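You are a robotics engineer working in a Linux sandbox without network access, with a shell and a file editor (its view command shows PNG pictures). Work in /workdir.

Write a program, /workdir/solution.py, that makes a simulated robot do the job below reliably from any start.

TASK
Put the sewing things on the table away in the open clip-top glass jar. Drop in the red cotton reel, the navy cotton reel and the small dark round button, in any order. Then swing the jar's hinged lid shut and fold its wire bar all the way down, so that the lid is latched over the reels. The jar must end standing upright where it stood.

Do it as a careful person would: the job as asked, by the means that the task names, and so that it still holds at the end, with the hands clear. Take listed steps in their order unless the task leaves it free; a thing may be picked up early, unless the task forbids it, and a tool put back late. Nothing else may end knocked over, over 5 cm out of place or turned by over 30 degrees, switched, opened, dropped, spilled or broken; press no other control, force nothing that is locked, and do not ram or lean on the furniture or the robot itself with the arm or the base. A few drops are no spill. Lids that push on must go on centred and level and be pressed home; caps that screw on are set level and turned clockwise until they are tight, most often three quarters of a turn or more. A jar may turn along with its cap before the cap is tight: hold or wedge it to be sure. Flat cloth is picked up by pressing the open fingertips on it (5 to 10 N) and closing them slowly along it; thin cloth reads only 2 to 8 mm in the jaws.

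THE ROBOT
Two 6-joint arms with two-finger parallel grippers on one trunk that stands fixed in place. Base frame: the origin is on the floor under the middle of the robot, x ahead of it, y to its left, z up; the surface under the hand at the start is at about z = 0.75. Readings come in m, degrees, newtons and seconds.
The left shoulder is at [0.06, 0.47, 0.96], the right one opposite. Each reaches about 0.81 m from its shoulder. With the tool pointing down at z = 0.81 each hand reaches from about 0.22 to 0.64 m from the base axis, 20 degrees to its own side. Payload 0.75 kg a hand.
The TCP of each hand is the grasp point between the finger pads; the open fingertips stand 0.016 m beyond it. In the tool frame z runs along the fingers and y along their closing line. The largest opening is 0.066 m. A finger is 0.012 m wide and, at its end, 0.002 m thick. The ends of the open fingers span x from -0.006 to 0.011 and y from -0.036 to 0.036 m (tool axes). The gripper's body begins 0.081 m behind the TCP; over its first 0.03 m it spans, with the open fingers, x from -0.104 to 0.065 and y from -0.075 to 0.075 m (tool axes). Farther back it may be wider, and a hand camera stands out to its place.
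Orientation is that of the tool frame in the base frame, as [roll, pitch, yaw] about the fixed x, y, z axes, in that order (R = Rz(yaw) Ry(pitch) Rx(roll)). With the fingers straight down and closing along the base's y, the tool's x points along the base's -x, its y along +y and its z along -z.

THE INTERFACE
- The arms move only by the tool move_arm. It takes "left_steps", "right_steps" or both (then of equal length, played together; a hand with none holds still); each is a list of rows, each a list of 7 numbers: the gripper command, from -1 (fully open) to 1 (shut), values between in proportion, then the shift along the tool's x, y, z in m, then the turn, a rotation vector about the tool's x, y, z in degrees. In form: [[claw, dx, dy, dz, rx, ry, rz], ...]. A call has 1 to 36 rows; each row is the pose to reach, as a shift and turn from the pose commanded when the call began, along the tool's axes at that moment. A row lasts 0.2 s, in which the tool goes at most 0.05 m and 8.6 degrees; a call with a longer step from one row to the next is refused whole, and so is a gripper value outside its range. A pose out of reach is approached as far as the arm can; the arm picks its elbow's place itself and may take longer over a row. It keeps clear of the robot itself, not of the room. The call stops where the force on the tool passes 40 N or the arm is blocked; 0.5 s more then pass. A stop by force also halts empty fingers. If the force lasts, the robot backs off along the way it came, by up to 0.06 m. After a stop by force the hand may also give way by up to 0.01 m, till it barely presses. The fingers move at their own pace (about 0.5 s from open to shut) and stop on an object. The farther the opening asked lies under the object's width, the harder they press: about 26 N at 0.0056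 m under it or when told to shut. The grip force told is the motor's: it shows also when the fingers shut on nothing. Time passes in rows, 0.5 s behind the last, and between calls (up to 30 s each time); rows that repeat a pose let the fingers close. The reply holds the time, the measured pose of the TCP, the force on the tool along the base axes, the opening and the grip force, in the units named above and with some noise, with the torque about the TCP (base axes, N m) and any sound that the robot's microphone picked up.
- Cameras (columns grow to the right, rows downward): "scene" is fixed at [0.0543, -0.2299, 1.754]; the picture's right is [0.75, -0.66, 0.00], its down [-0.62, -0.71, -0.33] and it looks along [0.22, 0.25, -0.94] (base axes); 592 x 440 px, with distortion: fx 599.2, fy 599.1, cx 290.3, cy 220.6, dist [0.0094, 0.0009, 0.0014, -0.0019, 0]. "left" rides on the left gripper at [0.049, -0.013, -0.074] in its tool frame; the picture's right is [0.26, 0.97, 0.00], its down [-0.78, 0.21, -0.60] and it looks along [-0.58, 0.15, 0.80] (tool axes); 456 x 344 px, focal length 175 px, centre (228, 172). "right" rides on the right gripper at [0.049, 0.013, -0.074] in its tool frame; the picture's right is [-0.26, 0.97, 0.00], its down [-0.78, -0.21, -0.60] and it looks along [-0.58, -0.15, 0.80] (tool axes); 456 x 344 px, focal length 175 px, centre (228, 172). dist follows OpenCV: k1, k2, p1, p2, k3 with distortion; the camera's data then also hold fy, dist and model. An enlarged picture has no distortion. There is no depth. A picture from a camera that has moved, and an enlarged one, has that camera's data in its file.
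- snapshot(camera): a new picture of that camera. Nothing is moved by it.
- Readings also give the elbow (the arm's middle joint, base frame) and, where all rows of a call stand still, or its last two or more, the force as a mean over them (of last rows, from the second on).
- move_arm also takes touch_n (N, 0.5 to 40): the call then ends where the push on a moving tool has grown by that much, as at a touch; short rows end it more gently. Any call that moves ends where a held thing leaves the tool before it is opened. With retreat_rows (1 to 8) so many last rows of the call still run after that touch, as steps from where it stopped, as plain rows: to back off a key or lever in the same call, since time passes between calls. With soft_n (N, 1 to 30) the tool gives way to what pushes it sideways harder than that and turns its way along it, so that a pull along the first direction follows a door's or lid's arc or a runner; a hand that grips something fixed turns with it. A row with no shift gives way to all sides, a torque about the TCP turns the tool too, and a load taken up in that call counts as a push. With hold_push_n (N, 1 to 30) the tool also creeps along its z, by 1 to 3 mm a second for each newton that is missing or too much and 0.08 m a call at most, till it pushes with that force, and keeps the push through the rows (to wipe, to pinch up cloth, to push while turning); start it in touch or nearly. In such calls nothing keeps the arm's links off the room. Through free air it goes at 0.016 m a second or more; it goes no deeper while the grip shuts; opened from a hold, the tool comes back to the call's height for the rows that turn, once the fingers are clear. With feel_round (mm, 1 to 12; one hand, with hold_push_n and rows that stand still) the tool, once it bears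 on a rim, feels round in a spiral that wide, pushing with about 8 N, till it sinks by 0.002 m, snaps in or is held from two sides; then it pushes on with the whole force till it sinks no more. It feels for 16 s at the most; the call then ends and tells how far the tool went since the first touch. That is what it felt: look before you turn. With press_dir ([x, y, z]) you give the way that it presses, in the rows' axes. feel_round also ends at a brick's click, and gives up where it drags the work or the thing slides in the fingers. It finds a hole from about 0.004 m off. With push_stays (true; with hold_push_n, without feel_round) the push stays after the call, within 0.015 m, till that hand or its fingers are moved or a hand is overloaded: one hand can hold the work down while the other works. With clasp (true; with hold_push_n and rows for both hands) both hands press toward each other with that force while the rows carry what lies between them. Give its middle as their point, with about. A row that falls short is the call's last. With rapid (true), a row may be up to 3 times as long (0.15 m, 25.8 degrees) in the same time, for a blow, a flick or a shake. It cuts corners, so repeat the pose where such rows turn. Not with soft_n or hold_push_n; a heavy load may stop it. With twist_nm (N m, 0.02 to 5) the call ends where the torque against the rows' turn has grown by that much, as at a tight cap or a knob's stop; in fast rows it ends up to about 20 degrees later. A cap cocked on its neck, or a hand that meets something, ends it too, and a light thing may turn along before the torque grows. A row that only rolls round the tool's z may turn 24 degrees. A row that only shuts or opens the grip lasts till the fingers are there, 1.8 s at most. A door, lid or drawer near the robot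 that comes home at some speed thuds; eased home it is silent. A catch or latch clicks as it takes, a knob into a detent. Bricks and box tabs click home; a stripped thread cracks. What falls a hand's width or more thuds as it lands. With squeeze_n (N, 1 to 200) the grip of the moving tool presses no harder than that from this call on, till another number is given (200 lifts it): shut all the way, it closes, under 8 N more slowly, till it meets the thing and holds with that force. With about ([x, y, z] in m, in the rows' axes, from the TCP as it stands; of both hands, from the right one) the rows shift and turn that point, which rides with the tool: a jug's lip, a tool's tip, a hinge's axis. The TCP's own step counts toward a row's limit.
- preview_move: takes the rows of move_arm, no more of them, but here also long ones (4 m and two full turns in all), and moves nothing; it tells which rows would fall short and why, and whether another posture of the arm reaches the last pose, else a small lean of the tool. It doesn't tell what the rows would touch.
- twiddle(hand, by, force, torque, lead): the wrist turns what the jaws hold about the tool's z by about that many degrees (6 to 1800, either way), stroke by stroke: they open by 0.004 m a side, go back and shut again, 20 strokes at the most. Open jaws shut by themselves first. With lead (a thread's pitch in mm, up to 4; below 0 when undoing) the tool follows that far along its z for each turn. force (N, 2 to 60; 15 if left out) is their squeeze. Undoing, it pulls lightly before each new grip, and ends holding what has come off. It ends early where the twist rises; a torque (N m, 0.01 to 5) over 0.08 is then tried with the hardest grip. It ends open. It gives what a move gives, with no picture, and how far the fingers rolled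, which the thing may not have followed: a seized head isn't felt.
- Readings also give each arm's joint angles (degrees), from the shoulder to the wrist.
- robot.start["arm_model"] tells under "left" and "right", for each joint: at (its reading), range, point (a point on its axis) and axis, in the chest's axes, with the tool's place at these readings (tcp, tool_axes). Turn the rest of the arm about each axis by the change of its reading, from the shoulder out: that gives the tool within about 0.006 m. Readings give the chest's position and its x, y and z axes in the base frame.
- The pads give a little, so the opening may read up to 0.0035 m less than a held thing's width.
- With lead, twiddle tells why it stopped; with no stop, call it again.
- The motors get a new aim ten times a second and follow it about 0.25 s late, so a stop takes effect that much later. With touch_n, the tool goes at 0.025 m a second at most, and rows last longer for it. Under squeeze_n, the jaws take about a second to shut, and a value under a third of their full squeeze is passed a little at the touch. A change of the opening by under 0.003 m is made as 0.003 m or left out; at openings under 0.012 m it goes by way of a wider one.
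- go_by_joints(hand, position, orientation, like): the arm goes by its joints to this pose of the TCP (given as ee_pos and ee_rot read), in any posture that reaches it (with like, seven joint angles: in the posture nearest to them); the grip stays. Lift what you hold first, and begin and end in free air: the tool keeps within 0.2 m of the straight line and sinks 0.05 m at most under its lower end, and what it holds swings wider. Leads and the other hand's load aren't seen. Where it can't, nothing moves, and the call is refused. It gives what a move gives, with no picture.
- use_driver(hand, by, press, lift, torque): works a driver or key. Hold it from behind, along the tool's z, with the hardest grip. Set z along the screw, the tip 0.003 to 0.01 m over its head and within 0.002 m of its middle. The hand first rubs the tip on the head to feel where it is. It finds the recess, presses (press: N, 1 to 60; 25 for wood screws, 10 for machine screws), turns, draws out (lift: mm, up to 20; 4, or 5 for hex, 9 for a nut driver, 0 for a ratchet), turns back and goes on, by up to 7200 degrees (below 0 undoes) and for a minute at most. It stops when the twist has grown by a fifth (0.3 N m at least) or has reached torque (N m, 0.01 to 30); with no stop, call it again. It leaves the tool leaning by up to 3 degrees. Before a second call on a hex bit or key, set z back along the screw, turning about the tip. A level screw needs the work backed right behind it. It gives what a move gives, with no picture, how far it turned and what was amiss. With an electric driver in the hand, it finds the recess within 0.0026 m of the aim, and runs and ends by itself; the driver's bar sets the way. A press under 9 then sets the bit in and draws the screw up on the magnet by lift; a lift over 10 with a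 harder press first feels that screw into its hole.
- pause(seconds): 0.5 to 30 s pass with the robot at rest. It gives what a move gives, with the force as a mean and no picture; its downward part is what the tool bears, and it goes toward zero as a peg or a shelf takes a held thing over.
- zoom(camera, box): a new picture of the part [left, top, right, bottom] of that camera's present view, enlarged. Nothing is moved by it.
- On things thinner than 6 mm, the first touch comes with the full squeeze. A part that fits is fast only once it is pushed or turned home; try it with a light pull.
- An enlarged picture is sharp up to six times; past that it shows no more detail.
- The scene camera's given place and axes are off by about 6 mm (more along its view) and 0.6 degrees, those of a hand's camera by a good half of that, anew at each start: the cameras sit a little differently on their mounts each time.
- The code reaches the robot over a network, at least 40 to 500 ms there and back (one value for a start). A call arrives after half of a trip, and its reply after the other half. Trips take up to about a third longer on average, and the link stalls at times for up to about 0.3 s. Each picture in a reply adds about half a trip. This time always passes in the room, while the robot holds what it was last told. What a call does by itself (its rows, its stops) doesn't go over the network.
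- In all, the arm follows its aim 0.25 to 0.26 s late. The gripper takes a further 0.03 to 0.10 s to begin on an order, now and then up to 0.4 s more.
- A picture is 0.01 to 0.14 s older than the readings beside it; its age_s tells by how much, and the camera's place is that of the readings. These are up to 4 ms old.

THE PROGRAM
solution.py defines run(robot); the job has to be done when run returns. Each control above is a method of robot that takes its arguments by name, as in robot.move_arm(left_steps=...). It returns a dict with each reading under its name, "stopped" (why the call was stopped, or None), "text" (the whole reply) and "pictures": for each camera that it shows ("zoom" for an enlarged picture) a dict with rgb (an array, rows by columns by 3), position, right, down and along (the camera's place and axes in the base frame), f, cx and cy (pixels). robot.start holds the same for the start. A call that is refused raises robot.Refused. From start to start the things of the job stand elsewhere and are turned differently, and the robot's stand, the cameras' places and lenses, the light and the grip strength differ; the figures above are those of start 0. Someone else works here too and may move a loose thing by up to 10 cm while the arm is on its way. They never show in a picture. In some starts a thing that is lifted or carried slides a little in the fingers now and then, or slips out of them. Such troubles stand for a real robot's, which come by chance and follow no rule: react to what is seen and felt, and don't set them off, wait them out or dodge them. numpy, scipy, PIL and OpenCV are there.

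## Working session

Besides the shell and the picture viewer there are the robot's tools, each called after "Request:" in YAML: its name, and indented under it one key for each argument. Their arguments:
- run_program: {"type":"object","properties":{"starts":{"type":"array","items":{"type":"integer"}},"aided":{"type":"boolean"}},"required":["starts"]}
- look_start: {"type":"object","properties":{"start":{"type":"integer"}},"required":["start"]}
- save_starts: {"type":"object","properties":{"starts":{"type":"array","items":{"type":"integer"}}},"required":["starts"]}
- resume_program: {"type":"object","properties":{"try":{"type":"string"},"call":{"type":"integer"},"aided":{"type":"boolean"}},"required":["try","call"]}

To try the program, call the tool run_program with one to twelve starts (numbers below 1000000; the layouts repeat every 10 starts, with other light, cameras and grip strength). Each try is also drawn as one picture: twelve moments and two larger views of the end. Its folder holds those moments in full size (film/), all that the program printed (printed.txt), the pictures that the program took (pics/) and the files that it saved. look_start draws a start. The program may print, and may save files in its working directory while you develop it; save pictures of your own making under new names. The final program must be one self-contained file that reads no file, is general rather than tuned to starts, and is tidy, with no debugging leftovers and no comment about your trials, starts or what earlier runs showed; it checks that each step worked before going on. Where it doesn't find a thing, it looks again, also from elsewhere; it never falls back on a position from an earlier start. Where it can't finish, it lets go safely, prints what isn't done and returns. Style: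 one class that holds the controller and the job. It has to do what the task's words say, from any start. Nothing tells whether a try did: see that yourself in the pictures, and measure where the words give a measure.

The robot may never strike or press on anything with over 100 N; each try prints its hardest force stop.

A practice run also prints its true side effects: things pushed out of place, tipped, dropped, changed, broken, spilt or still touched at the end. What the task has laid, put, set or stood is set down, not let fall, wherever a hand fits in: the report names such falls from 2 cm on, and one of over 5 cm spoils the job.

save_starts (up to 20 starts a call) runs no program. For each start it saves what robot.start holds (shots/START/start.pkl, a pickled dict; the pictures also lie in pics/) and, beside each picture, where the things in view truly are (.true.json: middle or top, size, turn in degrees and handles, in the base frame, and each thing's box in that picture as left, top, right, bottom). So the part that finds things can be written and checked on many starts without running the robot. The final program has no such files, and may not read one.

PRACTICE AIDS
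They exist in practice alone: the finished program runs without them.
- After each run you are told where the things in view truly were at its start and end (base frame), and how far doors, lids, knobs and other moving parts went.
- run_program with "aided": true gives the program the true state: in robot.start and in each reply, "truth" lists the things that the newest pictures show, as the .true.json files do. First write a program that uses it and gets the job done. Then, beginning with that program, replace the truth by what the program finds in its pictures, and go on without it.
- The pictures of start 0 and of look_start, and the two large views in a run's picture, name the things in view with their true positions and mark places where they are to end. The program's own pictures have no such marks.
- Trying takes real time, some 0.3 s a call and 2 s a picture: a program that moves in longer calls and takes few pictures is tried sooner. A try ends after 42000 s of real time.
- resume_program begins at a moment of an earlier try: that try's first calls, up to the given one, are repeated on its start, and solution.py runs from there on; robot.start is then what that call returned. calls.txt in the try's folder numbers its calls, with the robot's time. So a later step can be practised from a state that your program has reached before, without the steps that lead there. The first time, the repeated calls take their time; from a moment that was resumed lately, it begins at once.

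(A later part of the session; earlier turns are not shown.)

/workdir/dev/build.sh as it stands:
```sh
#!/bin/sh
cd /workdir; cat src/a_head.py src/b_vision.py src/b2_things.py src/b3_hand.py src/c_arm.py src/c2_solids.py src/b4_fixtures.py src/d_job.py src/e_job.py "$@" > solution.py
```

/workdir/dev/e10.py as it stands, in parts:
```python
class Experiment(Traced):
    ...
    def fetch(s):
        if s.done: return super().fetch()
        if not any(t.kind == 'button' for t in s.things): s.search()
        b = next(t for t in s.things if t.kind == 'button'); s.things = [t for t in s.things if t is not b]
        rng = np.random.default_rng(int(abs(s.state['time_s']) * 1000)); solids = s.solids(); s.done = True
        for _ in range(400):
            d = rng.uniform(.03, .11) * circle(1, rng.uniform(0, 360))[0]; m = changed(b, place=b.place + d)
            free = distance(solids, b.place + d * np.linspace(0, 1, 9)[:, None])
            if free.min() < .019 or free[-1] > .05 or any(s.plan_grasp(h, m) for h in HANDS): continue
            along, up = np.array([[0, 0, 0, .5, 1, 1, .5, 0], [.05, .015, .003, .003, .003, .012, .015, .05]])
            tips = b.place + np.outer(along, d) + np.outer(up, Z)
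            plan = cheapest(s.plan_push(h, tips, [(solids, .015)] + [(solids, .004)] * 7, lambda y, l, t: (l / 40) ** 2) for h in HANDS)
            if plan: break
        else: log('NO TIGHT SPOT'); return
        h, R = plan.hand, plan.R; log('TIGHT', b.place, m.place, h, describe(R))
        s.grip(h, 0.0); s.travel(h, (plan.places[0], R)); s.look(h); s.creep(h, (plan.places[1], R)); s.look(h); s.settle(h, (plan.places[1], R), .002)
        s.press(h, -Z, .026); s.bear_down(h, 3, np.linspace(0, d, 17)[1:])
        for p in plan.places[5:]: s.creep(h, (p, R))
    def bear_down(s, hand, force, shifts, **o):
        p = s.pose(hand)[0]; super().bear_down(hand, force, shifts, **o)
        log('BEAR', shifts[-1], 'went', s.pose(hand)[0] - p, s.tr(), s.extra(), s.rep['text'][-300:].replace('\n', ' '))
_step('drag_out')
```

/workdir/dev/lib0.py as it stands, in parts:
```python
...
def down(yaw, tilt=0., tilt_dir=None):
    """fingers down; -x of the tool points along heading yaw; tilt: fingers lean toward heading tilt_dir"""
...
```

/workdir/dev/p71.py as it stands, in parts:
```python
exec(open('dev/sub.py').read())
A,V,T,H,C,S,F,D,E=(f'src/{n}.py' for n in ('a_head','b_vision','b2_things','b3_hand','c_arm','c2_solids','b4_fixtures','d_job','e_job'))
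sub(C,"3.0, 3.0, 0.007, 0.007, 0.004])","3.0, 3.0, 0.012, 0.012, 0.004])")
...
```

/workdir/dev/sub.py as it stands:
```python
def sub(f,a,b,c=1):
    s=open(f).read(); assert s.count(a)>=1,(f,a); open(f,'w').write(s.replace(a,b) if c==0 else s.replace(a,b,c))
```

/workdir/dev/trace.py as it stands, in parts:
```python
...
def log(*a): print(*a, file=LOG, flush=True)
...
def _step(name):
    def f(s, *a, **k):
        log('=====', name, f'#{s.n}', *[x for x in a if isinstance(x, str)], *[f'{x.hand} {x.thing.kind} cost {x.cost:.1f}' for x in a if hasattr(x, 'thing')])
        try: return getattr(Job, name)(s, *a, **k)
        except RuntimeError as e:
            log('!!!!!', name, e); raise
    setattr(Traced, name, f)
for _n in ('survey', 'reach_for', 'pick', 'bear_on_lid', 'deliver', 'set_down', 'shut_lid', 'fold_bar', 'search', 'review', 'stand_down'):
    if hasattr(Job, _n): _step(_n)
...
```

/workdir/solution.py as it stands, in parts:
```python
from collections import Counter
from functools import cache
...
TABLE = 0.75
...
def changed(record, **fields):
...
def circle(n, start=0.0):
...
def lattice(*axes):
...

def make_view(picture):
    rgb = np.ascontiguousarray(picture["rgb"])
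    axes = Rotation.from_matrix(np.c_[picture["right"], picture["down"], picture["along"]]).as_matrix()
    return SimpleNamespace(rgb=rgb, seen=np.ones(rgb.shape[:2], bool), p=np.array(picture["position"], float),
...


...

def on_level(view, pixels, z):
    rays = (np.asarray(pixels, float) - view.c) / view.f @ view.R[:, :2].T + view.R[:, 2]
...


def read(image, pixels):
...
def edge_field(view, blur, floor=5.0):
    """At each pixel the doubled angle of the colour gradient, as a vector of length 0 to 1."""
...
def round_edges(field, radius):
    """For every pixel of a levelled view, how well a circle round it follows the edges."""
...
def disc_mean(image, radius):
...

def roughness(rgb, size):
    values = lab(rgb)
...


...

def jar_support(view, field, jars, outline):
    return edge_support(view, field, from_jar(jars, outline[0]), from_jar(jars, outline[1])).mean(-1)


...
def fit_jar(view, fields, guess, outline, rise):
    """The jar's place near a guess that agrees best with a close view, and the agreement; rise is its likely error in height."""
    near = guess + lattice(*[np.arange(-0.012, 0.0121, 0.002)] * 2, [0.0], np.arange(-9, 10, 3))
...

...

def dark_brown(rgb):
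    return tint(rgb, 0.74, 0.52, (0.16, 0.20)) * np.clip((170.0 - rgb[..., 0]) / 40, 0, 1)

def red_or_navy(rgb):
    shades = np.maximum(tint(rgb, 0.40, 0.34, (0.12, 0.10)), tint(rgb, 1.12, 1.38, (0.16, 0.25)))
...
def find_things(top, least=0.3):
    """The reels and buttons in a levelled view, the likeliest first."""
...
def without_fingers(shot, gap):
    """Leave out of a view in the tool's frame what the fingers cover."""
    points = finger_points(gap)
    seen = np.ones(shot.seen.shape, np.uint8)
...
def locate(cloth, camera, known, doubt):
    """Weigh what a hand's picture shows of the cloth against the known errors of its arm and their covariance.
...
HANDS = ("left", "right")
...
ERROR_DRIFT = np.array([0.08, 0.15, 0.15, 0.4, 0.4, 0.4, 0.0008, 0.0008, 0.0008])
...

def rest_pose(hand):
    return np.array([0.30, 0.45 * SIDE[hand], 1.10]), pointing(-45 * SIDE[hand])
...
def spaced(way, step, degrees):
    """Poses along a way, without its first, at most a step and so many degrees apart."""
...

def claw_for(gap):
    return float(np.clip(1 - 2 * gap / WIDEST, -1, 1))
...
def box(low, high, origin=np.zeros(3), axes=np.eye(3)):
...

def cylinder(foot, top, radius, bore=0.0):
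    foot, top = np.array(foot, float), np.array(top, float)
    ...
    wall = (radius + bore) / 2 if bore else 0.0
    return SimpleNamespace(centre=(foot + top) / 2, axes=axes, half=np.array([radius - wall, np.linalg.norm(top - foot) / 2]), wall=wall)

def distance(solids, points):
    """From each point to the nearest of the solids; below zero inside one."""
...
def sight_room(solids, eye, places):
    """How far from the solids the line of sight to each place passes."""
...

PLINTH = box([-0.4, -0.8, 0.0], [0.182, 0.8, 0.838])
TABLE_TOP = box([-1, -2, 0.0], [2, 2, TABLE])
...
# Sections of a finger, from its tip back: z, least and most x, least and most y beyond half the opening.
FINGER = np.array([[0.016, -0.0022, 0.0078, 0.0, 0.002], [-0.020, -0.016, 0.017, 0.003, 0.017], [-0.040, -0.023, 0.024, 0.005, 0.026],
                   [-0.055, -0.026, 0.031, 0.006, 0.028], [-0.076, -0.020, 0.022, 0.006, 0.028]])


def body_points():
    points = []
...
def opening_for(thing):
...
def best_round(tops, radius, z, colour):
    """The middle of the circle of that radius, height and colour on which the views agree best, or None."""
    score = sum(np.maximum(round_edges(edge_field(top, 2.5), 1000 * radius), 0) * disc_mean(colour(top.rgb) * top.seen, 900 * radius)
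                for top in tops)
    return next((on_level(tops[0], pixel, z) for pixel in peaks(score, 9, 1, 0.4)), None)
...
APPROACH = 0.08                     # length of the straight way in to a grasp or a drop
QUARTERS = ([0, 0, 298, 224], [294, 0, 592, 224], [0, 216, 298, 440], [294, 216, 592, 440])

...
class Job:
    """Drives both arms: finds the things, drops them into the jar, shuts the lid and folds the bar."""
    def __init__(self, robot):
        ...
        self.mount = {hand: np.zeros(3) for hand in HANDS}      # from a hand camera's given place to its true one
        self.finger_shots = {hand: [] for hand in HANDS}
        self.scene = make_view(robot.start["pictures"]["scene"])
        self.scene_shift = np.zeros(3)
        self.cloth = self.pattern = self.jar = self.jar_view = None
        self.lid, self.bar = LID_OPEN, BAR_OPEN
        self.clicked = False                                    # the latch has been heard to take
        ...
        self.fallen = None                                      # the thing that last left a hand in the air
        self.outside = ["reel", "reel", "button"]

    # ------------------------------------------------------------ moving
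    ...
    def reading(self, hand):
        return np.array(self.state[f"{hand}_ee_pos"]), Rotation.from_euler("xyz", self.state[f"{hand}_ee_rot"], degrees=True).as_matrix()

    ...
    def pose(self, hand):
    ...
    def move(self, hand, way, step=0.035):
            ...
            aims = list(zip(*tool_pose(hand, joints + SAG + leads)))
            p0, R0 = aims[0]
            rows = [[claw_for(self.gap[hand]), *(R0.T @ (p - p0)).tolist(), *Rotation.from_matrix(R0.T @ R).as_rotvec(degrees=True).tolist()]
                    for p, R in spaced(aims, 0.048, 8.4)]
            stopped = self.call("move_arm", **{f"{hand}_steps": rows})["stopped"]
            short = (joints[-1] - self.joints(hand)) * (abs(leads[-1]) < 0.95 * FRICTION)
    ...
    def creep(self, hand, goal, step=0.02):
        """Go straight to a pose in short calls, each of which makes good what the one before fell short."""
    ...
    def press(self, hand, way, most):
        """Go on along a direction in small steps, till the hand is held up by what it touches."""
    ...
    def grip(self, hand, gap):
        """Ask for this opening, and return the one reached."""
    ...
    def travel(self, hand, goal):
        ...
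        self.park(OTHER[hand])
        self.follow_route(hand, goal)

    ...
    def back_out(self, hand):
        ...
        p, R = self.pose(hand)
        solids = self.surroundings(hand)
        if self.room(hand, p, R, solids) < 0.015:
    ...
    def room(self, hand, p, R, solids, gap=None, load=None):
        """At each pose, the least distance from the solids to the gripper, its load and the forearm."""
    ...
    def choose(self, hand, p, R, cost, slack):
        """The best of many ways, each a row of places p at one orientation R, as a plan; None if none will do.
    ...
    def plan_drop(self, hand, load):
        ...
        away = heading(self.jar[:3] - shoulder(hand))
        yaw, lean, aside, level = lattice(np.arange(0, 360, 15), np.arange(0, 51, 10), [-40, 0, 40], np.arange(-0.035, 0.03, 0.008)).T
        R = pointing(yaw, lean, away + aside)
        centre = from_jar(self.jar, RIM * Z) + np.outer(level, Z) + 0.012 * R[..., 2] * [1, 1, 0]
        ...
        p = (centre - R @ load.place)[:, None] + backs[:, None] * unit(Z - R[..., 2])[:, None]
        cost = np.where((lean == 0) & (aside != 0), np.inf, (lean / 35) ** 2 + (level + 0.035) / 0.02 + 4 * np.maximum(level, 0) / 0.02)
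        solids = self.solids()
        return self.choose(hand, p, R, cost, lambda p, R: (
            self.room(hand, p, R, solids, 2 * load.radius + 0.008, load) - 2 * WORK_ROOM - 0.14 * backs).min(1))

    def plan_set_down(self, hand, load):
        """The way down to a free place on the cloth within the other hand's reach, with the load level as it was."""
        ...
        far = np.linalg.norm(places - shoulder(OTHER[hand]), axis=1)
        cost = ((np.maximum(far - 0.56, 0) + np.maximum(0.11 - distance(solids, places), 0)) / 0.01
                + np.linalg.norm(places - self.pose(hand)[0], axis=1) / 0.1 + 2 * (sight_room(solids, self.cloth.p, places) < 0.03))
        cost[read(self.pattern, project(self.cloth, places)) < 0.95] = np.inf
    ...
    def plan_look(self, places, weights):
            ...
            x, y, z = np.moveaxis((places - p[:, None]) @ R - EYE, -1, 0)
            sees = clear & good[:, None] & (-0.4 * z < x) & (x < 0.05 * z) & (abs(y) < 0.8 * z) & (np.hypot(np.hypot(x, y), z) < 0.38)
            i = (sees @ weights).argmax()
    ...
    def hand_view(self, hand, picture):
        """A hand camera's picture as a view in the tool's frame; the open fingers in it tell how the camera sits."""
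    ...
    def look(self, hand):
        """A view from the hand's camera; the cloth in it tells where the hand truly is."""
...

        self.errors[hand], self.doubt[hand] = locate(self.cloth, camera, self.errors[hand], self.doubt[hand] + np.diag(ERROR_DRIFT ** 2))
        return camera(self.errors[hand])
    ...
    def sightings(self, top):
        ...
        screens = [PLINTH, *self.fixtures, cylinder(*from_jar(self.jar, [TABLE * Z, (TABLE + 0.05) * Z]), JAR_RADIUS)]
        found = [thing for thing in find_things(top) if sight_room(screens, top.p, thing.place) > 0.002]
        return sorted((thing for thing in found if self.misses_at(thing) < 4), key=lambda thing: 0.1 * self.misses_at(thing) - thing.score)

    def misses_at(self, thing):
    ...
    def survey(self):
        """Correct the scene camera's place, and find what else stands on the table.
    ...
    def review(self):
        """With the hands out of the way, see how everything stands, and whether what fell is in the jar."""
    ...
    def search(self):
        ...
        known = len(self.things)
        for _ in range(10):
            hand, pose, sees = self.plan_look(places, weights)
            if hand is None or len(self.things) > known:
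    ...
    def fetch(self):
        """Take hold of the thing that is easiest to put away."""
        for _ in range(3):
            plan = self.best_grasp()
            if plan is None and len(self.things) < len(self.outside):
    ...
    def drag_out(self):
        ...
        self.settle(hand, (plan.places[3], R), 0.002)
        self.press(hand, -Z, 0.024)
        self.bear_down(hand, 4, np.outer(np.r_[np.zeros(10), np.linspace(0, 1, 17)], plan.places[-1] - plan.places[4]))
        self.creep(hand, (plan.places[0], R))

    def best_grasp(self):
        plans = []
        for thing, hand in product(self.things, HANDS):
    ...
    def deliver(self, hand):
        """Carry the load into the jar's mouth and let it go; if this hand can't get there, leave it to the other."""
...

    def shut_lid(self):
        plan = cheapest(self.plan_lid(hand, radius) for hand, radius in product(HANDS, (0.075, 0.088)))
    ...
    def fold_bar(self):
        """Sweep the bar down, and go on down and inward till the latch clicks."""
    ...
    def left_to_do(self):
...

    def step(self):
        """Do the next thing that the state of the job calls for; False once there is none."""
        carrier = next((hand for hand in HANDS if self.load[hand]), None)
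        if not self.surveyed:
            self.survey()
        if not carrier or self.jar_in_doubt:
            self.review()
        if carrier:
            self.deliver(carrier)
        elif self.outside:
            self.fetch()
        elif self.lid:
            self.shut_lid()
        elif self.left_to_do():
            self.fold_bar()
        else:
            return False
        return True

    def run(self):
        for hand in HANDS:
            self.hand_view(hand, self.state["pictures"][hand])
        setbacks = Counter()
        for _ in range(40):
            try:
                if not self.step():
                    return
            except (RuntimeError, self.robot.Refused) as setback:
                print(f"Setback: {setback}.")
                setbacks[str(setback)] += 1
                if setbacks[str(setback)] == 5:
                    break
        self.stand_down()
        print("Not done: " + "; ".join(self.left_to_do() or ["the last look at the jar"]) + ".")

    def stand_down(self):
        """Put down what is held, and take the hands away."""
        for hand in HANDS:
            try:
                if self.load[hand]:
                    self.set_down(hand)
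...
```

```bash
cd /workdir && cat > dev/p72.py <<'EOF'
exec(open('dev/sub.py').read())
import re
A,V,T,H,C,S,F,D,E=(f'src/{n}.py' for n in ('a_head','b_vision','b2_things','b3_hand','c_arm','c2_solids','b4_fixtures','d_job','e_job'))
def doc(f,name,text):
    s=open(f).read(); m=list(re.finditer(rf'^( *)def {name}\(.*\):\n',s,re.M)); assert len(m)==1,(f,name,len(m)); m=m[0]
    assert not s[m.end():].lstrip().startswith('"""'),name
    open(f,'w').write(s[:m.end()]+f'{m[1]}    """{text}"""\n'+s[m.end():])
sub(A,'from collections import Counter','''"""Drop two cotton reels and a button into a clip-top jar, shut its lid and fold its wire bar home.

The scene camera maps the table and measures the jar. Each hand's camera finds the tablecloth's pattern
in that map, which tells where the hand truly is, and finds the thing anew as the fingers come down.
Grasps, drops and pushes are picked from many tool orientations by their room among the solids seen.
After every step the scene is looked at again, and the next step follows from what it shows.

Lengths are in metres, angles in degrees. A pose is a place p and a matrix R whose columns are the tool's axes.
"""
from collections import Counter''')
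for f,name,text in [
 (A,'changed','A copy of a record with these fields set.'),
 (A,'turn','The rotation matrices about an axis by these angles.'),
 (A,'circle','So many points on the level unit circle.'),
 (A,'lattice','Every combination of these values, one in a row.'),
 (V,'make_view',"A picture with its camera: place p, axes R, focal length f and centre c. seen marks its usable pixels."),
 (V,'project','The pixels at which a view shows these points.'),
 (V,'on_level','The points at that height which a view shows at these pixels.'),
 (V,'peaks','The pixels of the highest local maxima.'),
 (V,'roughness','How much the colour varies round each pixel.'),
 (V,'jar_support',"How well the picture's edges follow an outline, for each of these places of the jar."),
 (T,'dark_brown','The button.'),
 (T,'red_or_navy','The thread on a reel.'),
 (C,'rest_pose',"Above everything, and out of the scene camera's view."),
 (C,'claw_for','The gripper command for an opening.'),
 (S,'box','A solid box between two corners, which are given in the frame of that origin and axes.'),
 (S,'cylinder','A solid cylinder, or with a bore a tube.'),
 (S,'body_points',"Points all over the gripper's body, in the tool's frame."),
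 (S,'finger_points',"Points all over both fingers at this opening, in the tool's frame."),
 (D,'call','Use one of the robot\'s controls, and keep its readings.'),
 (D,'reading','The pose of the TCP as the motors tell it.'),
 (D,'pose','The true pose of the TCP, as far as it is known.'),
 (D,'settle','Correct the hand till it is so near a pose.'),
 (D,'follow_route','Go to a pose by the way with the most room.'),
 (D,'surroundings','All that a travelling hand must keep clear of, the other arm included.'),
 (D,'reaches','Which of these poses the arm can take with ease.'),
 (E,'zoom','An enlarged part of the scene picture, as a view.'),
 (E,'misses_at',"How often a grasp at this thing's place has come to nothing."),
 (E,'best_grasp','The grasp of any known thing by either hand that makes for the easiest way into the jar.'),
 (E,'set_down','Stand the load on a free place of the cloth.'),
 (E,'shut_lid','Push the lid round its hinge with the shut fingertips, and press it home.'),
 (E,'run','Take step after step. After a setback the next step begins with a new look.'),
 ]: doc(f,name,text)
sub(V,'''    """The jar's place near a guess that agrees best with a close view, and the agreement; rise is its likely error in height."""''',
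'''    """The jar's place near a guess that agrees best with a close view, and the agreement.

    rise is the likely error of its height.
    """''')
sub(F,'''    score = sum(np.maximum(round_edges(edge_field(top, 2.5), 1000 * radius), 0) * disc_mean(colour(top.rgb) * top.seen, 900 * radius)
                for top in tops)''','''    score = sum(np.maximum(round_edges(edge_field(top, 2.5), 1000 * radius), 0)
                * disc_mean(colour(top.rgb) * top.seen, 900 * radius) for top in tops)''')
sub(S,'''    return SimpleNamespace(centre=(foot + top) / 2, axes=axes, half=np.array([radius - wall, np.linalg.norm(top - foot) / 2]), wall=wall)''',
'''    half = np.array([radius - wall, np.linalg.norm(top - foot) / 2])
    return SimpleNamespace(centre=(foot + top) / 2, axes=axes, half=half, wall=wall)''')
sub(S,'''FINGER = np.array([[0.016, -0.0022, 0.0078, 0.0, 0.002], [-0.020, -0.016, 0.017, 0.003, 0.017], [-0.040, -0.023, 0.024, 0.005, 0.026],
                   [-0.055, -0.026, 0.031, 0.006, 0.028], [-0.076, -0.020, 0.022, 0.006, 0.028]])''',
'''FINGER = np.array([[0.016, -0.0022, 0.0078, 0.0, 0.002], [-0.020, -0.016, 0.017, 0.003, 0.017],
                   [-0.040, -0.023, 0.024, 0.005, 0.026], [-0.055, -0.026, 0.031, 0.006, 0.028],
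                   [-0.076, -0.020, 0.022, 0.006, 0.028]])''')
sub(S,"PLINTH = box([-0.4, -0.8, 0.0], [0.182, 0.8, 0.838])","STAND = box([-0.4, -0.8, 0.0], [0.182, 0.8, 0.838])         # the beam that carries both arms")
for f in (D,E): sub(f,'PLINTH','STAND',0)
sub(D,'''        return np.array(self.state[f"{hand}_ee_pos"]), Rotation.from_euler("xyz", self.state[f"{hand}_ee_rot"], degrees=True).as_matrix()''',
'''        R = Rotation.from_euler("xyz", self.state[f"{hand}_ee_rot"], degrees=True).as_matrix()
        return np.array(self.state[f"{hand}_ee_pos"]), R''')
sub(D,'''            p0, R0 = aims[0]
            rows = [[claw_for(self.gap[hand]), *(R0.T @ (p - p0)).tolist(), *Rotation.from_matrix(R0.T @ R).as_rotvec(degrees=True).tolist()]
                    for p, R in spaced(aims, 0.048, 8.4)]
''','''            rows = [[claw_for(self.gap[hand]), *step_between(aims[0], aim)] for aim in spaced(aims, 0.048, 8.4)]
''')
sub(C,'''def claw_for(gap):''','''def step_between(a, b):
    """The shift and the turn from pose a to pose b, in the axes of a."""
    return [*((b[0] - a[0]) @ a[1]).tolist(), *Rotation.from_matrix(a[1].T @ b[1]).as_rotvec(degrees=True).tolist()]


def claw_for(gap):''')
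sub(D,'''        yaw, lean, aside, level = lattice(np.arange(0, 360, 15), np.arange(0, 51, 10), [-40, 0, 40], np.arange(-0.035, 0.03, 0.008)).T''',
'''        yaw, lean, aside, level = lattice(np.arange(0, 360, 15), np.arange(0, 51, 10), [-40, 0, 40],
                                          np.arange(-0.035, 0.03, 0.008)).T''')
sub(D,'''        cost = np.where((lean == 0) & (aside != 0), np.inf, (lean / 35) ** 2 + (level + 0.035) / 0.02 + 4 * np.maximum(level, 0) / 0.02)
        solids = self.solids()
        return self.choose(hand, p, R, cost, lambda''','''        cost = (lean / 35) ** 2 + (level + 0.035 + 4 * np.maximum(level, 0)) / 0.02
        solids = self.solids()
        return self.choose(hand, p, R, np.where((lean == 0) & (aside != 0), np.inf, cost), lambda''')
sub(D,'''        cost = ((np.maximum(far - 0.56, 0) + np.maximum(0.11 - distance(solids, places), 0)) / 0.01
                + np.linalg.norm(places - self.pose(hand)[0], axis=1) / 0.1 + 2 * (sight_room(solids, self.cloth.p, places) < 0.03))''',
'''        hidden = sight_room(solids, self.cloth.p, places) < 0.03
        cost = ((np.maximum(far - 0.56, 0) + np.maximum(0.11 - distance(solids, places), 0)) / 0.01
                + np.linalg.norm(places - self.pose(hand)[0], axis=1) / 0.1 + 2 * hidden)''')
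sub(D,'''            sees = clear & good[:, None] & (-0.4 * z < x) & (x < 0.05 * z) & (abs(y) < 0.8 * z) & (np.hypot(np.hypot(x, y), z) < 0.38)''',
'''            framed = (-0.4 * z < x) & (x < 0.05 * z) & (abs(y) < 0.8 * z) & (x * x + y * y + z * z < 0.38 ** 2)
            sees = clear & framed & good[:, None]''')
sub(E,'''        self.errors[hand], self.doubt[hand] = locate(self.cloth, camera, self.errors[hand], self.doubt[hand] + np.diag(ERROR_DRIFT ** 2))''',
'''        doubt = self.doubt[hand] + np.diag(ERROR_DRIFT ** 2)
        self.errors[hand], self.doubt[hand] = locate(self.cloth, camera, self.errors[hand], doubt)''')
sub(E,'''        found = [thing for thing in find_things(top) if sight_room(screens, top.p, thing.place) > 0.002]
        return sorted((thing for thing in found if self.misses_at(thing) < 4), key=lambda thing: 0.1 * self.misses_at(thing) - thing.score)''',
'''        found = [thing for thing in find_things(top)
                 if sight_room(screens, top.p, thing.place) > 0.002 and self.misses_at(thing) < 4]
        return sorted(found, key=lambda thing: 0.1 * self.misses_at(thing) - thing.score)''')
sub(E,'''        for _ in range(10):
            hand, pose, sees''','''        for _ in range(20):
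            hand, pose, sees''')
s=open(E).read(); i=s.index('    def step(self):')
open(E,'w').write(s[:i]+'''    def step(self):
        """Do the next thing that the state of the job calls for."""
        carrier = next((hand for hand in HANDS if self.load[hand]), None)
        if not self.surveyed:
            self.survey()
        if not carrier or self.jar_in_doubt:
            self.review()
        if carrier:
            self.deliver(carrier)
        elif self.outside:
            self.fetch()
        elif self.lid:
            self.shut_lid()
        elif self.left_to_do():
            self.fold_bar()
        else:
            self.done = True

    def attempt(self, action, *arguments):
        """Do something, and tell and count what goes wrong in it."""
        try:
            action(*arguments)
        except (RuntimeError, ValueError, self.robot.Refused) as setback:
            print(f"Setback: {setback}.")
            self.setbacks[str(setback)] += 1

    def run(self):
        """Take step after step, till the job is done or one setback keeps coming back."""
        for hand in HANDS:
            self.hand_view(hand, self.state["pictures"][hand])
        for _ in range(MOST_STEPS):
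            self.attempt(self.step)
            if self.done:
                return
            if max(self.setbacks.values(), default=0) == MOST_SETBACKS:
                break
        self.stand_down()
        print("Not done: " + "; ".join(self.left_to_do() or ["the last look at the jar"]) + ".")

    def stand_down(self):
        """Put down what is held, at a free place or else straight below, and take the hands away."""
        for hand, way_down in product(HANDS, (self.set_down, self.lower)):
            if self.load[hand]:
                self.attempt(way_down, hand)
        for hand in HANDS:
            self.attempt(self.park, hand)


def run(robot):
    Job(robot).run()
''')
sub(E,'''        self.press(hand, -Z, 0.024)
        self.grip(hand, opening_for(load))
        self.load[hand] = None
        self.things.append(changed(load, place=plan.places[-1] + plan.R @ load.place))
        self.creep(hand, (plan.places[0], plan.R))
''','''        self.lower(hand)

    def lower(self, hand):
        """Go straight down till the load bears on something, let it go there, and rise."""
        load = self.load[hand]
        self.press(hand, -Z, self.pose(hand)[0][2] - TABLE + 0.01)
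        p, R = self.pose(hand)
        self.load[hand] = None
        self.things.append(changed(load, place=p + R @ load.place))
        self.grip(hand, opening_for(load))
        self.creep(hand, (p + APPROACH * Z, R))
''')
sub(D,'''        self.outside = ["reel", "reel", "button"]
''','''        self.outside = ["reel", "reel", "button"]               # what is still to go into the jar
        self.setbacks = Counter()
        self.done = False
''')
sub(D,'''QUARTERS = (''','''MOST_STEPS, MOST_SETBACKS = 40, 5   # in all, and of one kind
# The scene picture in four parts, to be enlarged.
QUARTERS = (''')
sub(D,'''        self.finger_shots = {hand: [] for hand in HANDS}
        self.scene = make_view(robot.start["pictures"]["scene"])
        self.scene_shift = np.zeros(3)
        self.cloth = self.pattern = self.jar = self.jar_view = None
''','''        self.finger_shots = {hand: [] for hand in HANDS}        # views of the open fingers
        self.scene = make_view(robot.start["pictures"]["scene"])
        self.scene_shift = np.zeros(3)                          # from the scene camera's given place to its true one
        self.cloth = self.pattern = None                        # the map of the table, and where it is patterned
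        self.jar = self.jar_view = None                         # the jar's place, and the view it was measured in
''')
EOF
python dev/p72.py; dev/build.sh; awk 'length>130{print FILENAME": "FNR": "length}' src/*.py; python - <<'EOF'
import ast,re
s=open('/workdir/solution.py').read(); t=ast.parse(s)
names=set()
for n in ast.walk(t):
    if isinstance(n,ast.FunctionDef): 
        names.add(n.name)
        args=[a.arg for a in n.args.args]; used={x.id for x in ast.walk(n) if isinstance(x,ast.Name) and isinstance(x.ctx,ast.Load)}
        stored={x.id for x in ast.walk(n) if isinstance(x,ast.Name) and isinstance(x.ctx,ast.Store)}
        un=[a for a in [*args,*stored] if a not in used and a!='_']
        if un: print('unused in',n.name,un)
for n in t.body:
    if isinstance(n,ast.Assign): names|={x.id for tg in n.targets for x in ast.walk(tg) if isinstance(x,ast.Name)}
    if isinstance(n,(ast.Import,ast.ImportFrom)): names|={a.asname or a.name for a in n.names}
print([n for n in names if len(re.findall(r'\b'+n+r'\b',s))<2])
print('no doc:',[n.name for b in (t.body,[c for c in t.body if isinstance(c,ast.ClassDef)][0].body) for n in b if isinstance(n,ast.FunctionDef) and not ast.get_docstring(n)])
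print(len(s.split('\n')))
EOF
```

```text
src/b4_fixtures.py: 11: 133
src/c2_solids.py: 14: 137
src/c2_solids.py: 44: 134
src/d_job.py: 51: 137
src/d_job.py: 81: 141
src/d_job.py: 278: 134
src/d_job.py: 283: 136
src/d_job.py: 297: 132
src/d_job.py: 371: 134
src/e_job.py: 38: 137
src/e_job.py: 75: 139
['__init__']
no doc: ['unit', 'heading', 'read', 'lab', 'disc_mean', 'closed', 'bar_outline', 'shoulder', 'angle_between', 'thing_solid', 'opening_for', 'cheapest', 'run', '__init__', 'joints', 'left_to_do', 'run']
1504Traceback (most recent call last):
  File "/workdir/dev/p72.py", line 50, in <module>
    ]: doc(f,name,text)
       ~~~^^^^^^^^^^^^^
  File "/workdir/dev/p72.py", line 5, in doc
    s=open(f).read(); m=list(re.finditer(rf'^( *)def {name}\(.*\):\n',s,re.M)); assert len(m)==1,(f,name,len(m)); m=m[0]
                                                                                       ^^^^^^^^^
AssertionError: ('src/e_job.py', 'run', 2)
```

```bash
cd /workdir && python - <<'EOF'
s=open('dev/p72.py').read()
head=s[:s.index("sub(A,'from collections")]
rest=s[s.index(" ]: doc(f,name,text)\n")+len(" ]: doc(f,name,text)\n"):]
exec(head+rest)
EOF
dev/build.sh; awk 'length>130{print FILENAME": "FNR": "length}' src/*.py; cat > dev/lint.py <<'EOF'
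import ast,re,builtins
s=open('/workdir/solution.py').read(); t=ast.parse(s)
names=set()
for n in ast.walk(t):
    if isinstance(n,ast.FunctionDef): 
        names.add(n.name)
        args=[a.arg for a in n.args.args]; used={x.id for x in ast.walk(n) if isinstance(x,ast.Name) and isinstance(x.ctx,ast.Load)}
        stored={x.id for x in ast.walk(n) if isinstance(x,ast.Name) and isinstance(x.ctx,ast.Store)}
        un=[a for a in [*args,*stored] if a not in used and a!='_']
        if un: print('unused in',n.name,un)
for n in t.body:
    if isinstance(n,ast.Assign): names|={x.id for tg in n.targets for x in ast.walk(tg) if isinstance(x,ast.Name)}
    if isinstance(n,(ast.Import,ast.ImportFrom)): names|={a.asname or a.name for a in n.names}
print('unused',[n for n in names if len(re.findall(r'\b'+n+r'\b',s))<2])
known=names|set(dir(builtins))|{'Job'}|{x.id for x in ast.walk(t) if isinstance(x,ast.Name) and isinstance(x.ctx,ast.Store)}|{x.arg for x in ast.walk(t) if isinstance(x,ast.arg)}
print('undefined',{x.id for x in ast.walk(t) if isinstance(x,ast.Name)}-known)
attrs={x.attr for x in ast.walk(t) if isinstance(x,ast.Attribute) and isinstance(x.value,ast.Name) and x.value.id=='self' and isinstance(x.ctx,ast.Store)}
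print('unknown attrs',{x.attr for x in ast.walk(t) if isinstance(x,ast.Attribute) and isinstance(x.value,ast.Name) and x.value.id=='self'}-attrs-names)
print('no doc:',[n.name for b in (t.body,[c for c in t.body if isinstance(c,ast.ClassDef)][0].body) for n in b if isinstance(n,ast.FunctionDef) and not ast.get_docstring(n)])
print(len(s.split('\n')))
EOF
python dev/lint.py
# trace: log crashes swallowed as setbacks, too
python - <<'EOF'
exec(open('/workdir/dev/sub.py').read())
sub('/workdir/dev/trace.py',"""        except RuntimeError as e:
            log('!!!!!', name, e); raise""","""        except RuntimeError as e:
            log('!!!!!', name, e); raise
        except Exception as e:
            import traceback; log('!!!!! ERROR', name, traceback.format_exc()); raise""")
sub('/workdir/dev/trace.py',"'review', 'stand_down'","'review', 'stand_down', 'drag_out', 'lower'")
sub('/workdir/dev/e10.py',"_step('drag_out')\n","")
sub('/workdir/dev/e10.py',"s.bear_down(h, 3, np.linspace(0, d, 17)[1:])","s.bear_down(h, 4, np.outer(np.r_[np.zeros(10), np.linspace(0, 1, 17)], d))")
sub('/workdir/dev/e10.py',", s.rep['text'][-300:].replace('\\n', ' '))",")")
EOF
dev/build.sh dev/trace.py dev/e10.py
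```

```text
unused ['__init__']
undefined {'setback'}
unknown attrs set()
no doc: ['unit', 'heading', 'read', 'lab', 'disc_mean', 'closed', 'bar_outline', 'shoulder', 'angle_between', 'thing_solid', 'opening_for', 'cheapest', 'run', '__init__', 'joints', 'left_to_do']
1531
```

Request:
run_program:
  starts: [74,73,84]
  aided: true

```text
start 74: the program ran to its end; ended at 99 s after 57 calls; force stops 0; side effects: none; picture: runs/025_start74/film.png
truly, at the start (base frame, m): red cotton reel middle [0.213, 0.151, 0.767], turned 43.0 degrees; empty preserving jar middle [0.374, -0.011, 0.82], turned 54.0 degrees; navy cotton reel middle [0.409, -0.224, 0.767], turned 48.0 degrees; coat button middle [0.242, 0.067, 0.752], turned 150.0 degrees; empty preserving jar lid middle [0.31, 0.035, 0.932], turned to 115.0 degrees (shut 0.0, open 115.0); empty preserving jar clip middle [0.431, -0.052, 0.888], turned to 110.0 degrees (shut 0.0, open 110.0); coffee mill crank middle [0.6, 0.157, 0.944], turned to -0.0 degrees (shut 0.0, open 360.0); sponge middle [0.43, 0.3, 0.766]; hand coffee mill middle [0.6, 0.1, 0.833], turned 0.0 degrees; coffee mill drawer middle [0.6, 0.075, 0.792], turned 0.0 degrees
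truly, at the end (base frame, m): red cotton reel middle [0.213, 0.151, 0.767], turned 43.0 degrees; empty preserving jar middle [0.374, -0.011, 0.82], turned 54.0 degrees; navy cotton reel middle [0.409, -0.224, 0.767], turned 48.0 degrees; coat button middle [0.245, 0.067, 0.752], turned 151.0 degrees; empty preserving jar lid middle [0.31, 0.035, 0.932], turned to 115.0 degrees (shut 0.0, open 115.0); empty preserving jar clip middle [0.431, -0.052, 0.888], turned to 110.0 degrees (shut 0.0, open 110.0); sponge middle [0.43, 0.3, 0.766]; coffee mill drawer middle [0.6, 0.075, 0.792], turned 0.0 degrees; hand coffee mill middle [0.6, 0.1, 0.833], turned 0.0 degrees; coffee mill crank middle [0.6, 0.157, 0.944], turned to -0.0 degrees (shut 0.0, open 360.0); walnut middle [0.6, 0.275, 0.769], turned 0.0 degrees; walnut middle [0.578, 0.312, 0.769], turned -120.0 degrees; walnut dish middle [0.6, 0.3, 0.768], turned -90.0 degrees; walnut middle [0.622, 0.312, 0.769], turned 120.0 degrees
truly, parts that move: empty preserving jar lid turns from 0 (shut) to 115 (open) degrees: 115 at the start, 115 to 115 on the way, 115 at the end; empty preserving jar clip turns from 0 (shut) to 110 (open) degrees: 110 at the start, 110 to 110 on the way, 110 at the end; coffee mill crank turns from 0 (shut) to 360 (open) degrees: -0 at the start, -0 to -0 on the way, -0 at the end; nutcracker lever turns from 0 (shut) to 85 (open) degrees: 85 at the start, 85 to 85 on the way, 85 at the end

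start 73: the program ran to its end; ended at 91 s after 56 calls; force stops 0; side effects: none; picture: runs/025_start73/film.png
truly, at the start (base frame, m): red cotton reel middle [0.488, 0.147, 0.767], turned -35.0 degrees; empty preserving jar middle [0.41, -0.008, 0.82], turned 76.0 degrees; navy cotton reel middle [0.586, -0.204, 0.767], turned -148.0 degrees; coat button middle [0.272, -0.028, 0.752], turned 87.0 degrees; empty preserving jar lid middle [0.334, 0.011, 0.932], turned to 115.0 degrees (shut 0.0, open 115.0); empty preserving jar clip middle [0.479, -0.025, 0.888], turned to 110.0 degrees (shut 0.0, open 110.0)
truly, at the end (base frame, m): red cotton reel middle [0.488, 0.147, 0.767], turned -35.0 degrees; empty preserving jar middle [0.41, -0.008, 0.82], turned 76.0 degrees; navy cotton reel middle [0.586, -0.204, 0.767], turned -148.0 degrees; coat button middle [0.288, -0.024, 0.762], turned 85.0 degrees; empty preserving jar lid middle [0.334, 0.011, 0.932], turned to 115.0 degrees (shut 0.0, open 115.0); empty preserving jar clip middle [0.479, -0.025, 0.888], turned to 110.0 degrees (shut 0.0, open 110.0); sponge middle [0.53, 0.3, 0.766]; coffee mill drawer middle [0.7, 0.075, 0.792], turned 0.0 degrees; hand coffee mill middle [0.7, 0.1, 0.833], turned 0.0 degrees
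truly, parts that move: empty preserving jar lid turns from 0 (shut) to 115 (open) degrees: 115 at the start, 115 to 115 on the way, 115 at the end; empty preserving jar clip turns from 0 (shut) to 110 (open) degrees: 110 at the start, 110 to 110 on the way, 110 at the end; coffee mill crank turns from 0 (shut) to 360 (open) degrees: -0 at the start, -0 to -0 on the way, -0 at the end

start 84: the program ran to its end; ended at 112 s after 57 calls; force stops 0; side effects: none; picture: runs/025_start84/film.png
truly, at the start (base frame, m): red cotton reel middle [0.213, 0.151, 0.767], turned 43.0 degrees; empty preserving jar middle [0.374, -0.011, 0.82], turned 54.0 degrees; navy cotton reel middle [0.409, -0.224, 0.767], turned 48.0 degrees; coat button middle [0.242, 0.067, 0.752], turned 150.0 degrees; empty preserving jar lid middle [0.31, 0.035, 0.932], turned to 115.0 degrees (shut 0.0, open 115.0); empty preserving jar clip middle [0.431, -0.052, 0.888], turned to 110.0 degrees (shut 0.0, open 110.0); coffee mill crank middle [0.6, 0.157, 0.944], turned to -0.0 degrees (shut 0.0, open 360.0); sponge middle [0.43, 0.3, 0.766]; hand coffee mill middle [0.6, 0.1, 0.833], turned 0.0 degrees; coffee mill drawer middle [0.6, 0.075, 0.792], turned 0.0 degrees
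truly, at the end (base frame, m): red cotton reel middle [0.213, 0.152, 0.767], turned 43.0 degrees; empty preserving jar middle [0.374, -0.011, 0.82], turned 54.0 degrees; navy cotton reel middle [0.409, -0.224, 0.767], turned 48.0 degrees; coat button middle [0.223, 0.117, 0.752], turned 150.0 degrees; empty preserving jar lid middle [0.31, 0.035, 0.932], turned to 115.0 degrees (shut 0.0, open 115.0); empty preserving jar clip middle [0.431, -0.052, 0.888], turned to 110.0 degrees (shut 0.0, open 110.0); sponge middle [0.43, 0.3, 0.766]; coffee mill drawer middle [0.6, 0.075, 0.792], turned 0.0 degrees; hand coffee mill middle [0.6, 0.1, 0.833], turned 0.0 degrees; coffee mill crank middle [0.6, 0.157, 0.944], turned to -0.0 degrees (shut 0.0, open 360.0); walnut middle [0.6, 0.275, 0.769], turned 0.0 degrees; walnut middle [0.578, 0.312, 0.769], turned -120.0 degrees; walnut dish middle [0.6, 0.3, 0.768], turned -90.0 degrees
truly, parts that move: empty preserving jar lid turns from 0 (shut) to 115 (open) degrees: 115 at the start, 115 to 115 on the way, 115 at the end; empty preserving jar clip turns from 0 (shut) to 110 (open) degrees: 110 at the start, 110 to 110 on the way, 110 at the end; coffee mill crank turns from 0 (shut) to 360 (open) degrees: -0 at the start, -0 to -0 on the way, -0 at the end; nutcracker lever turns from 0 (shut) to 85 (open) degrees: 85 at the start, 85 to 85 on the way, 85 at the end
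```

```bash
cd /workdir && sed -i 's/s\.done/s.made/g; s/    done = False/    made = False/' dev/e10.py; for s in 74 73 84; do grep -v "mount\|fit_jar" runs/025_start$s/log.txt | grep -B3 -A40 TIGHT | cut -c1-200 | grep -v TRAVEL | cut -c1-170; done
```

```text
#30 t54 mv r13 [ 0.3  -0.45  1.1 ] err [-2.  -0.4  3.7] 1.0 F 14 gap 0.0659  
   JAR (array([  0.3717,  -0.0103,   0.    , 324.0245]), 115.0, np.float64(110.0))
SEEN [('reel', array([ 0.4047, -0.2242]), 0.85), ('reel', array([0.2096, 0.1524]), 0.75), ('button', array([0.2376, 0.0678]), 0.57)] 9 ['reel', 'reel', 'button'] 
TIGHT [0.2376 0.0678 0.7525] [0.3263 0.0431 0.7525] left [lean 48 to -111 yaw -21]
#36 grip left 0.0 -> 0.0 24.2  
#38 t72 mv l21 [0.2444 0.0779 0.8132] err [-0.8 -0.3  1.5] 0.3 F 7 gap 0.0  
#39 LOOK left  change [-3.2  1.6 -1.7] 0.4 errors [ 0.  -0.1  0.2 -1.   0.9  2.6  0.4  4.4  1.4] matches [100, 246, 252] 
#40 t75 mv l1 [0.2424 0.0785 0.7956] err [-1.7 -0.7 -1.1] 0.5 F 12 gap 0.0  
#41 t76 mv l1 [0.2444 0.0779 0.7782] err [ 2.4 -1.   0.6] 0.2 F 14 gap 0.0  
#42 LOOK left  change [-0.3  0.  -0.2] 0.1 errors [ 0.1 -0.   0.2 -1.1  0.8  2.8 -0.5  4.2  1.7] matches [49, 122, 146] 
#43 t78 mv l1 [0.2444 0.0779 0.7782] err [ 0.7 -0.2 -0.3] 0.3 F 10 gap 0.0  
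#44 t79 mv l1 [0.2452 0.0777 0.7759] err [-1.2  0.1 -1.9] 0.4 F 7 gap 0.0  
#45 t80 mv l1 [0.2452 0.0777 0.772 ] err [-0.8 -0.1 -0.5] 0.2 F 14 gap 0.0  
#46 t81 mv l1 [0.2452 0.0777 0.7695] err [-0.1  0.3  0.8] 0.3 F 10 gap 0.0  
#47 t82 mv l1 [0.2452 0.0777 0.7683] err [ 1.4 -0.8  1. ] 0.4 F 8 gap 0.0  
#48 t83 mv l1 [0.2452 0.0777 0.7673] err [-0.1 -1.3  0.4] 0.5 F 7 gap 0.0  
#49 t84 mv l1 [0.2452 0.0777 0.7657] err [-2.  -0.4  1.7] 0.3 F 13 gap 0.0  
   pressed: tip z 0.7567
BEAR [ 0.0887 -0.0247  0.    ] went [ 0.0804 -0.0236 -0.0051] coa[0.245,0.067,0.752]/0 
#51 t91 mv l1 [0.3331 0.0532 0.7752] err [ 7.2  2.5 -2.9] 1.2 F 18 gap 0.0  
#52 t92 mv l1 [0.3232 0.059  0.7743] err [-3.3  1.1 -0.3] 0.4 F 10 gap 0.0  
#53 t94 mv l1 [0.306  0.0623 0.7763] err [ 2.9 -1.2  0.1] 0.1 F 18 gap 0.0  
#54 t95 mv l1 [0.2888 0.0656 0.7782] err [0.6 0.9 1.2] 0.2 F 18 gap 0.0  
#55 t96 mv l1 [0.2744 0.0702 0.7907] err [-1.9  0.6 -1. ] 0.1 F 18 gap 0.0  
#56 t98 mv l1 [0.2594 0.0741 0.8019] err [ 1.1 -0.2  0.8] 0.2 F 17 gap 0.0  
#57 t99 mv l1 [0.2444 0.0779 0.8132] err [0.8 0.5 1.3] 0.3 F 17 gap 0.0  
END 57 calls lid 115.0 bar 110.0 jar [0.374,-0.011,0.82] -36.0 tilt 0 red[0.213,0.151,0.767]/0 nav[0.409,-0.224,0.767]/0 coa[0.245,0.067,0.752]/0 spo[0.43,0.3,0.766]/ han
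#29 t48 mv r11 [ 0.3  -0.45  1.1 ] err [0.6 0.9 5.3] 1.5 F 14 gap 0.066  
   JAR (array([  0.4111,  -0.0095,   0.    , 346.0555]), 115.0, np.float64(110.0))
SEEN [('reel', array([0.4879, 0.1442]), 0.72), ('reel', array([ 0.5876, -0.2033]), 0.69), ('button', array([ 0.2744, -0.0313]), 0.65)] 9 ['reel', 'reel', 'button'] 
TIGHT [ 0.2744 -0.0313  0.7525] [ 0.3325 -0.022   0.7525] right [lean 48 to 91 yaw 1]
#35 grip right 0.0 -> 0.0 19.0  
#37 t68 mv r24 [ 0.2781 -0.0803  0.8467] err [-0.2  0.8  0.1] 0.3 F 6 gap 0.0  
#38 t69 mv r3 [ 0.2774 -0.0431  0.8132] err [-0.2 -1.1 -0.9] 0.4 F 13 gap 0.0  
#39 LOOK right  change [ 2.9 -5.2  0.5] 0.4 errors [ 1.5 -0.9  1.2 -3.2 -1.7  1.3  3.3 -0.5 -3.1] matches [51, 121, 174] 
#40 t71 mv r1 [ 0.2788 -0.0462  0.7955] err [-0.4  0.3  0.4] 0.2 F 14 gap 0.0  
#41 t72 mv r1 [ 0.2774 -0.0431  0.7782] err [-0.4  0.6 -0.5] 0.2 F 12 gap 0.0  
#42 LOOK right  change [-0.4 -0.3 -0.9] 0.2 errors [ 1.5 -0.9  1.2 -3.3 -1.6  1.4  3.6 -1.  -3.4] matches [28, 62, 67] 
#43 t74 mv r1 [ 0.2766 -0.0428  0.7748] err [-0.2  0.4  0.2] 0.2 F 12 gap 0.0  
#44 t75 mv r1 [ 0.2766 -0.0428  0.773 ] err [-1.5  0.7  0.5] 0.5 F 14 gap 0.0  
#45 t75 mv r1 [ 0.2766 -0.0428  0.7716] err [1.6 0.8 0.3] 0.6 F 7 gap 0.0  
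#46 t76 mv r1 [ 0.2766 -0.0428  0.7699] err [-0.  -0.9  0.4] 0.2 F 5 gap 0.0  
#47 t77 mv r1 [ 0.2766 -0.0428  0.7683] err [-0.2 -1.3 -1.1] 0.3 F 12 gap 0.0  
#48 t78 mv r1 [ 0.2766 -0.0428  0.7652] err [-0.2  0.6  1.7] 0.5 F 15 gap 0.0  
#49 t79 mv r1 [ 0.2766 -0.0428  0.7649] err [0.3 1.4 1.7] 0.3 F 14 gap 0.0  
   pressed: tip z 0.756
BEAR [0.0581 0.0092 0.    ] went [ 0.0524  0.0099 -0.0042] coa[0.288,-0.024,0.762]/91 
#51 t86 mv r1 [ 0.3356 -0.0339  0.7752] err [ 6.2 -3.2 -2.7] 1.2 F 17 gap 0.0  
#52 t87 mv r1 [ 0.3241 -0.0378  0.7753] err [ 1.4 -0.3  0.2] 0.2 F 18 gap 0.0  
#53 t88 mv r1 [ 0.3065 -0.0385  0.7782] err [0.4 0.2 0.2] 0.2 F 17 gap 0.0  
#54 t89 mv r1 [ 0.2971 -0.0399  0.79  ] err [ 0.5 -0.9  1. ] 0.3 F 17 gap 0.0  
#55 t90 mv r1 [ 0.2873 -0.0415  0.8016] err [-0.3 -0.4 -0.8] 0.3 F 17 gap 0.0  
#56 t91 mv r1 [ 0.2774 -0.0431  0.8132] err [-0.   1.2  0.5] 0.1 F 16 gap 0.0  
END 56 calls lid 115.0 bar 110.0 jar [0.41,-0.008,0.82] -14.0 tilt 0 red[0.488,0.147,0.767]/0 nav[0.586,-0.204,0.767]/0 coa[0.288,-0.024,0.762]/91 spo[0.53,0.3,0.766]/ ha
#30 t59 mv r1 [ 0.3  -0.45  1.1 ] err [-0.9 -0.3 -2.7] 0.8 F 6 gap 0.0659  
   JAR (array([  0.3745,  -0.009 ,   0.    , 324.5123]), 115.0, np.float64(110.0))
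SEEN [('reel', array([ 0.4094, -0.2199]), 0.77), ('reel', array([0.2143, 0.152 ]), 0.63), ('button', array([0.2416, 0.0677]), 0.62)] 8 ['reel', 'reel', 'button'] 
TIGHT [0.2416 0.0677 0.7525] [0.2237 0.1163 0.7525] left [lean 8 to -50 yaw 175]
#36 grip left 0.0 -> 0.0 16.1  
#39 t84 mv l19 [0.2091 0.1337 0.8581] err [ 0.5  0.6 -0.1] 0.1 F 7 gap 0.0  
#40 t85 mv l4 [0.2374 0.0697 0.8181] err [-1.7  1.6 -1.3] 0.5 F 15 gap 0.0  
#41 LOOK left  change [ 1.  -0.2  2.7] 0.5 errors [ 0.2 -0.7  0.7 -0.8  0.4  2.1  2.7  1.7  0.4] matches [141, 354, 270] 
#42 t88 mv l1 [0.2371 0.0704 0.8013] err [ 1.2 -1.   0.1] 0.3 F 8 gap 0.0  
#43 t90 mv l1 [0.2374 0.0697 0.7831] err [-0.1 -0.3  0.5] 0.1 F 7 gap 0.0  
#44 LOOK left  change [-0.3  0.1 -0. ] 0.0 errors [ 0.2 -0.7  0.7 -0.8  0.3  2.1  2.4  1.8  0.6] matches [69, 195, 233] 
#45 t92 mv l1 [0.237  0.0695 0.7815] err [-0.3  0.3 -0.6] 0.0 F 7 gap 0.0  
#46 t93 mv l1 [0.237  0.0695 0.7789] err [-1.3  0.9 -1.1] 0.4 F 10 gap 0.0  
#47 t94 mv l1 [0.237  0.0695 0.7759] err [-0.3  0.6 -0.4] 0.4 F 14 gap 0.0  
#48 t95 mv l1 [0.237  0.0695 0.7735] err [ 0.8 -1.9  1.3] 0.4 F 6 gap 0.0  
#49 t96 mv l1 [0.237  0.0695 0.7728] err [ 0.6 -1.4  1.2] 0.4 F 5 gap 0.0  
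#50 t98 mv l1 [0.237  0.0695 0.772 ] err [ 0.8 -0.5  1.1] 0.5 F 9 gap 0.0 coa[0.243,0.067,0.752]/0 
   pressed: tip z 0.7576
BEAR [-0.0179  0.0486  0.    ] went [-0.0174  0.0403 -0.0005] coa[0.226,0.107,0.752]/1 
#52 t105 mv l1 [0.2195 0.1182 0.7801] err [-2.6  6.8 -4.5] 0.9 F 17 gap 0.0 coa[0.223,0.117,0.752]/0 
#53 t106 mv l1 [0.2227 0.1095 0.7793] err [ 0.2  1.6 -1.4] 0.8 F 14 gap 0.0 red[0.213,0.152,0.767]/0 
#54 t108 mv l1 [0.2285 0.094  0.7831] err [0.2 0.4 0.2] 0.2 F 15 gap 0.0  
#55 t109 mv l1 [0.2316 0.0862 0.7949] err [-1.1 -0.4 -0.9] 0.4 F 9 gap 0.0  
#56 t110 mv l1 [0.2345 0.0779 0.8065] err [ 0.3 -1.1  0.7] 0.3 F 10 gap 0.0  
#57 t112 mv l1 [0.2374 0.0697 0.8181] err [ 0.1  0.2 -1. ] 0.3 F 11 gap 0.0  
END 57 calls lid 115.0 bar 110.0 jar [0.374,-0.011,0.82] -36.0 tilt 0 red[0.213,0.152,0.767]/0 nav[0.409,-0.224,0.767]/0 coa[0.223,0.117,0.752]/0 spo[0.43,0.3,0.766]/ han
```

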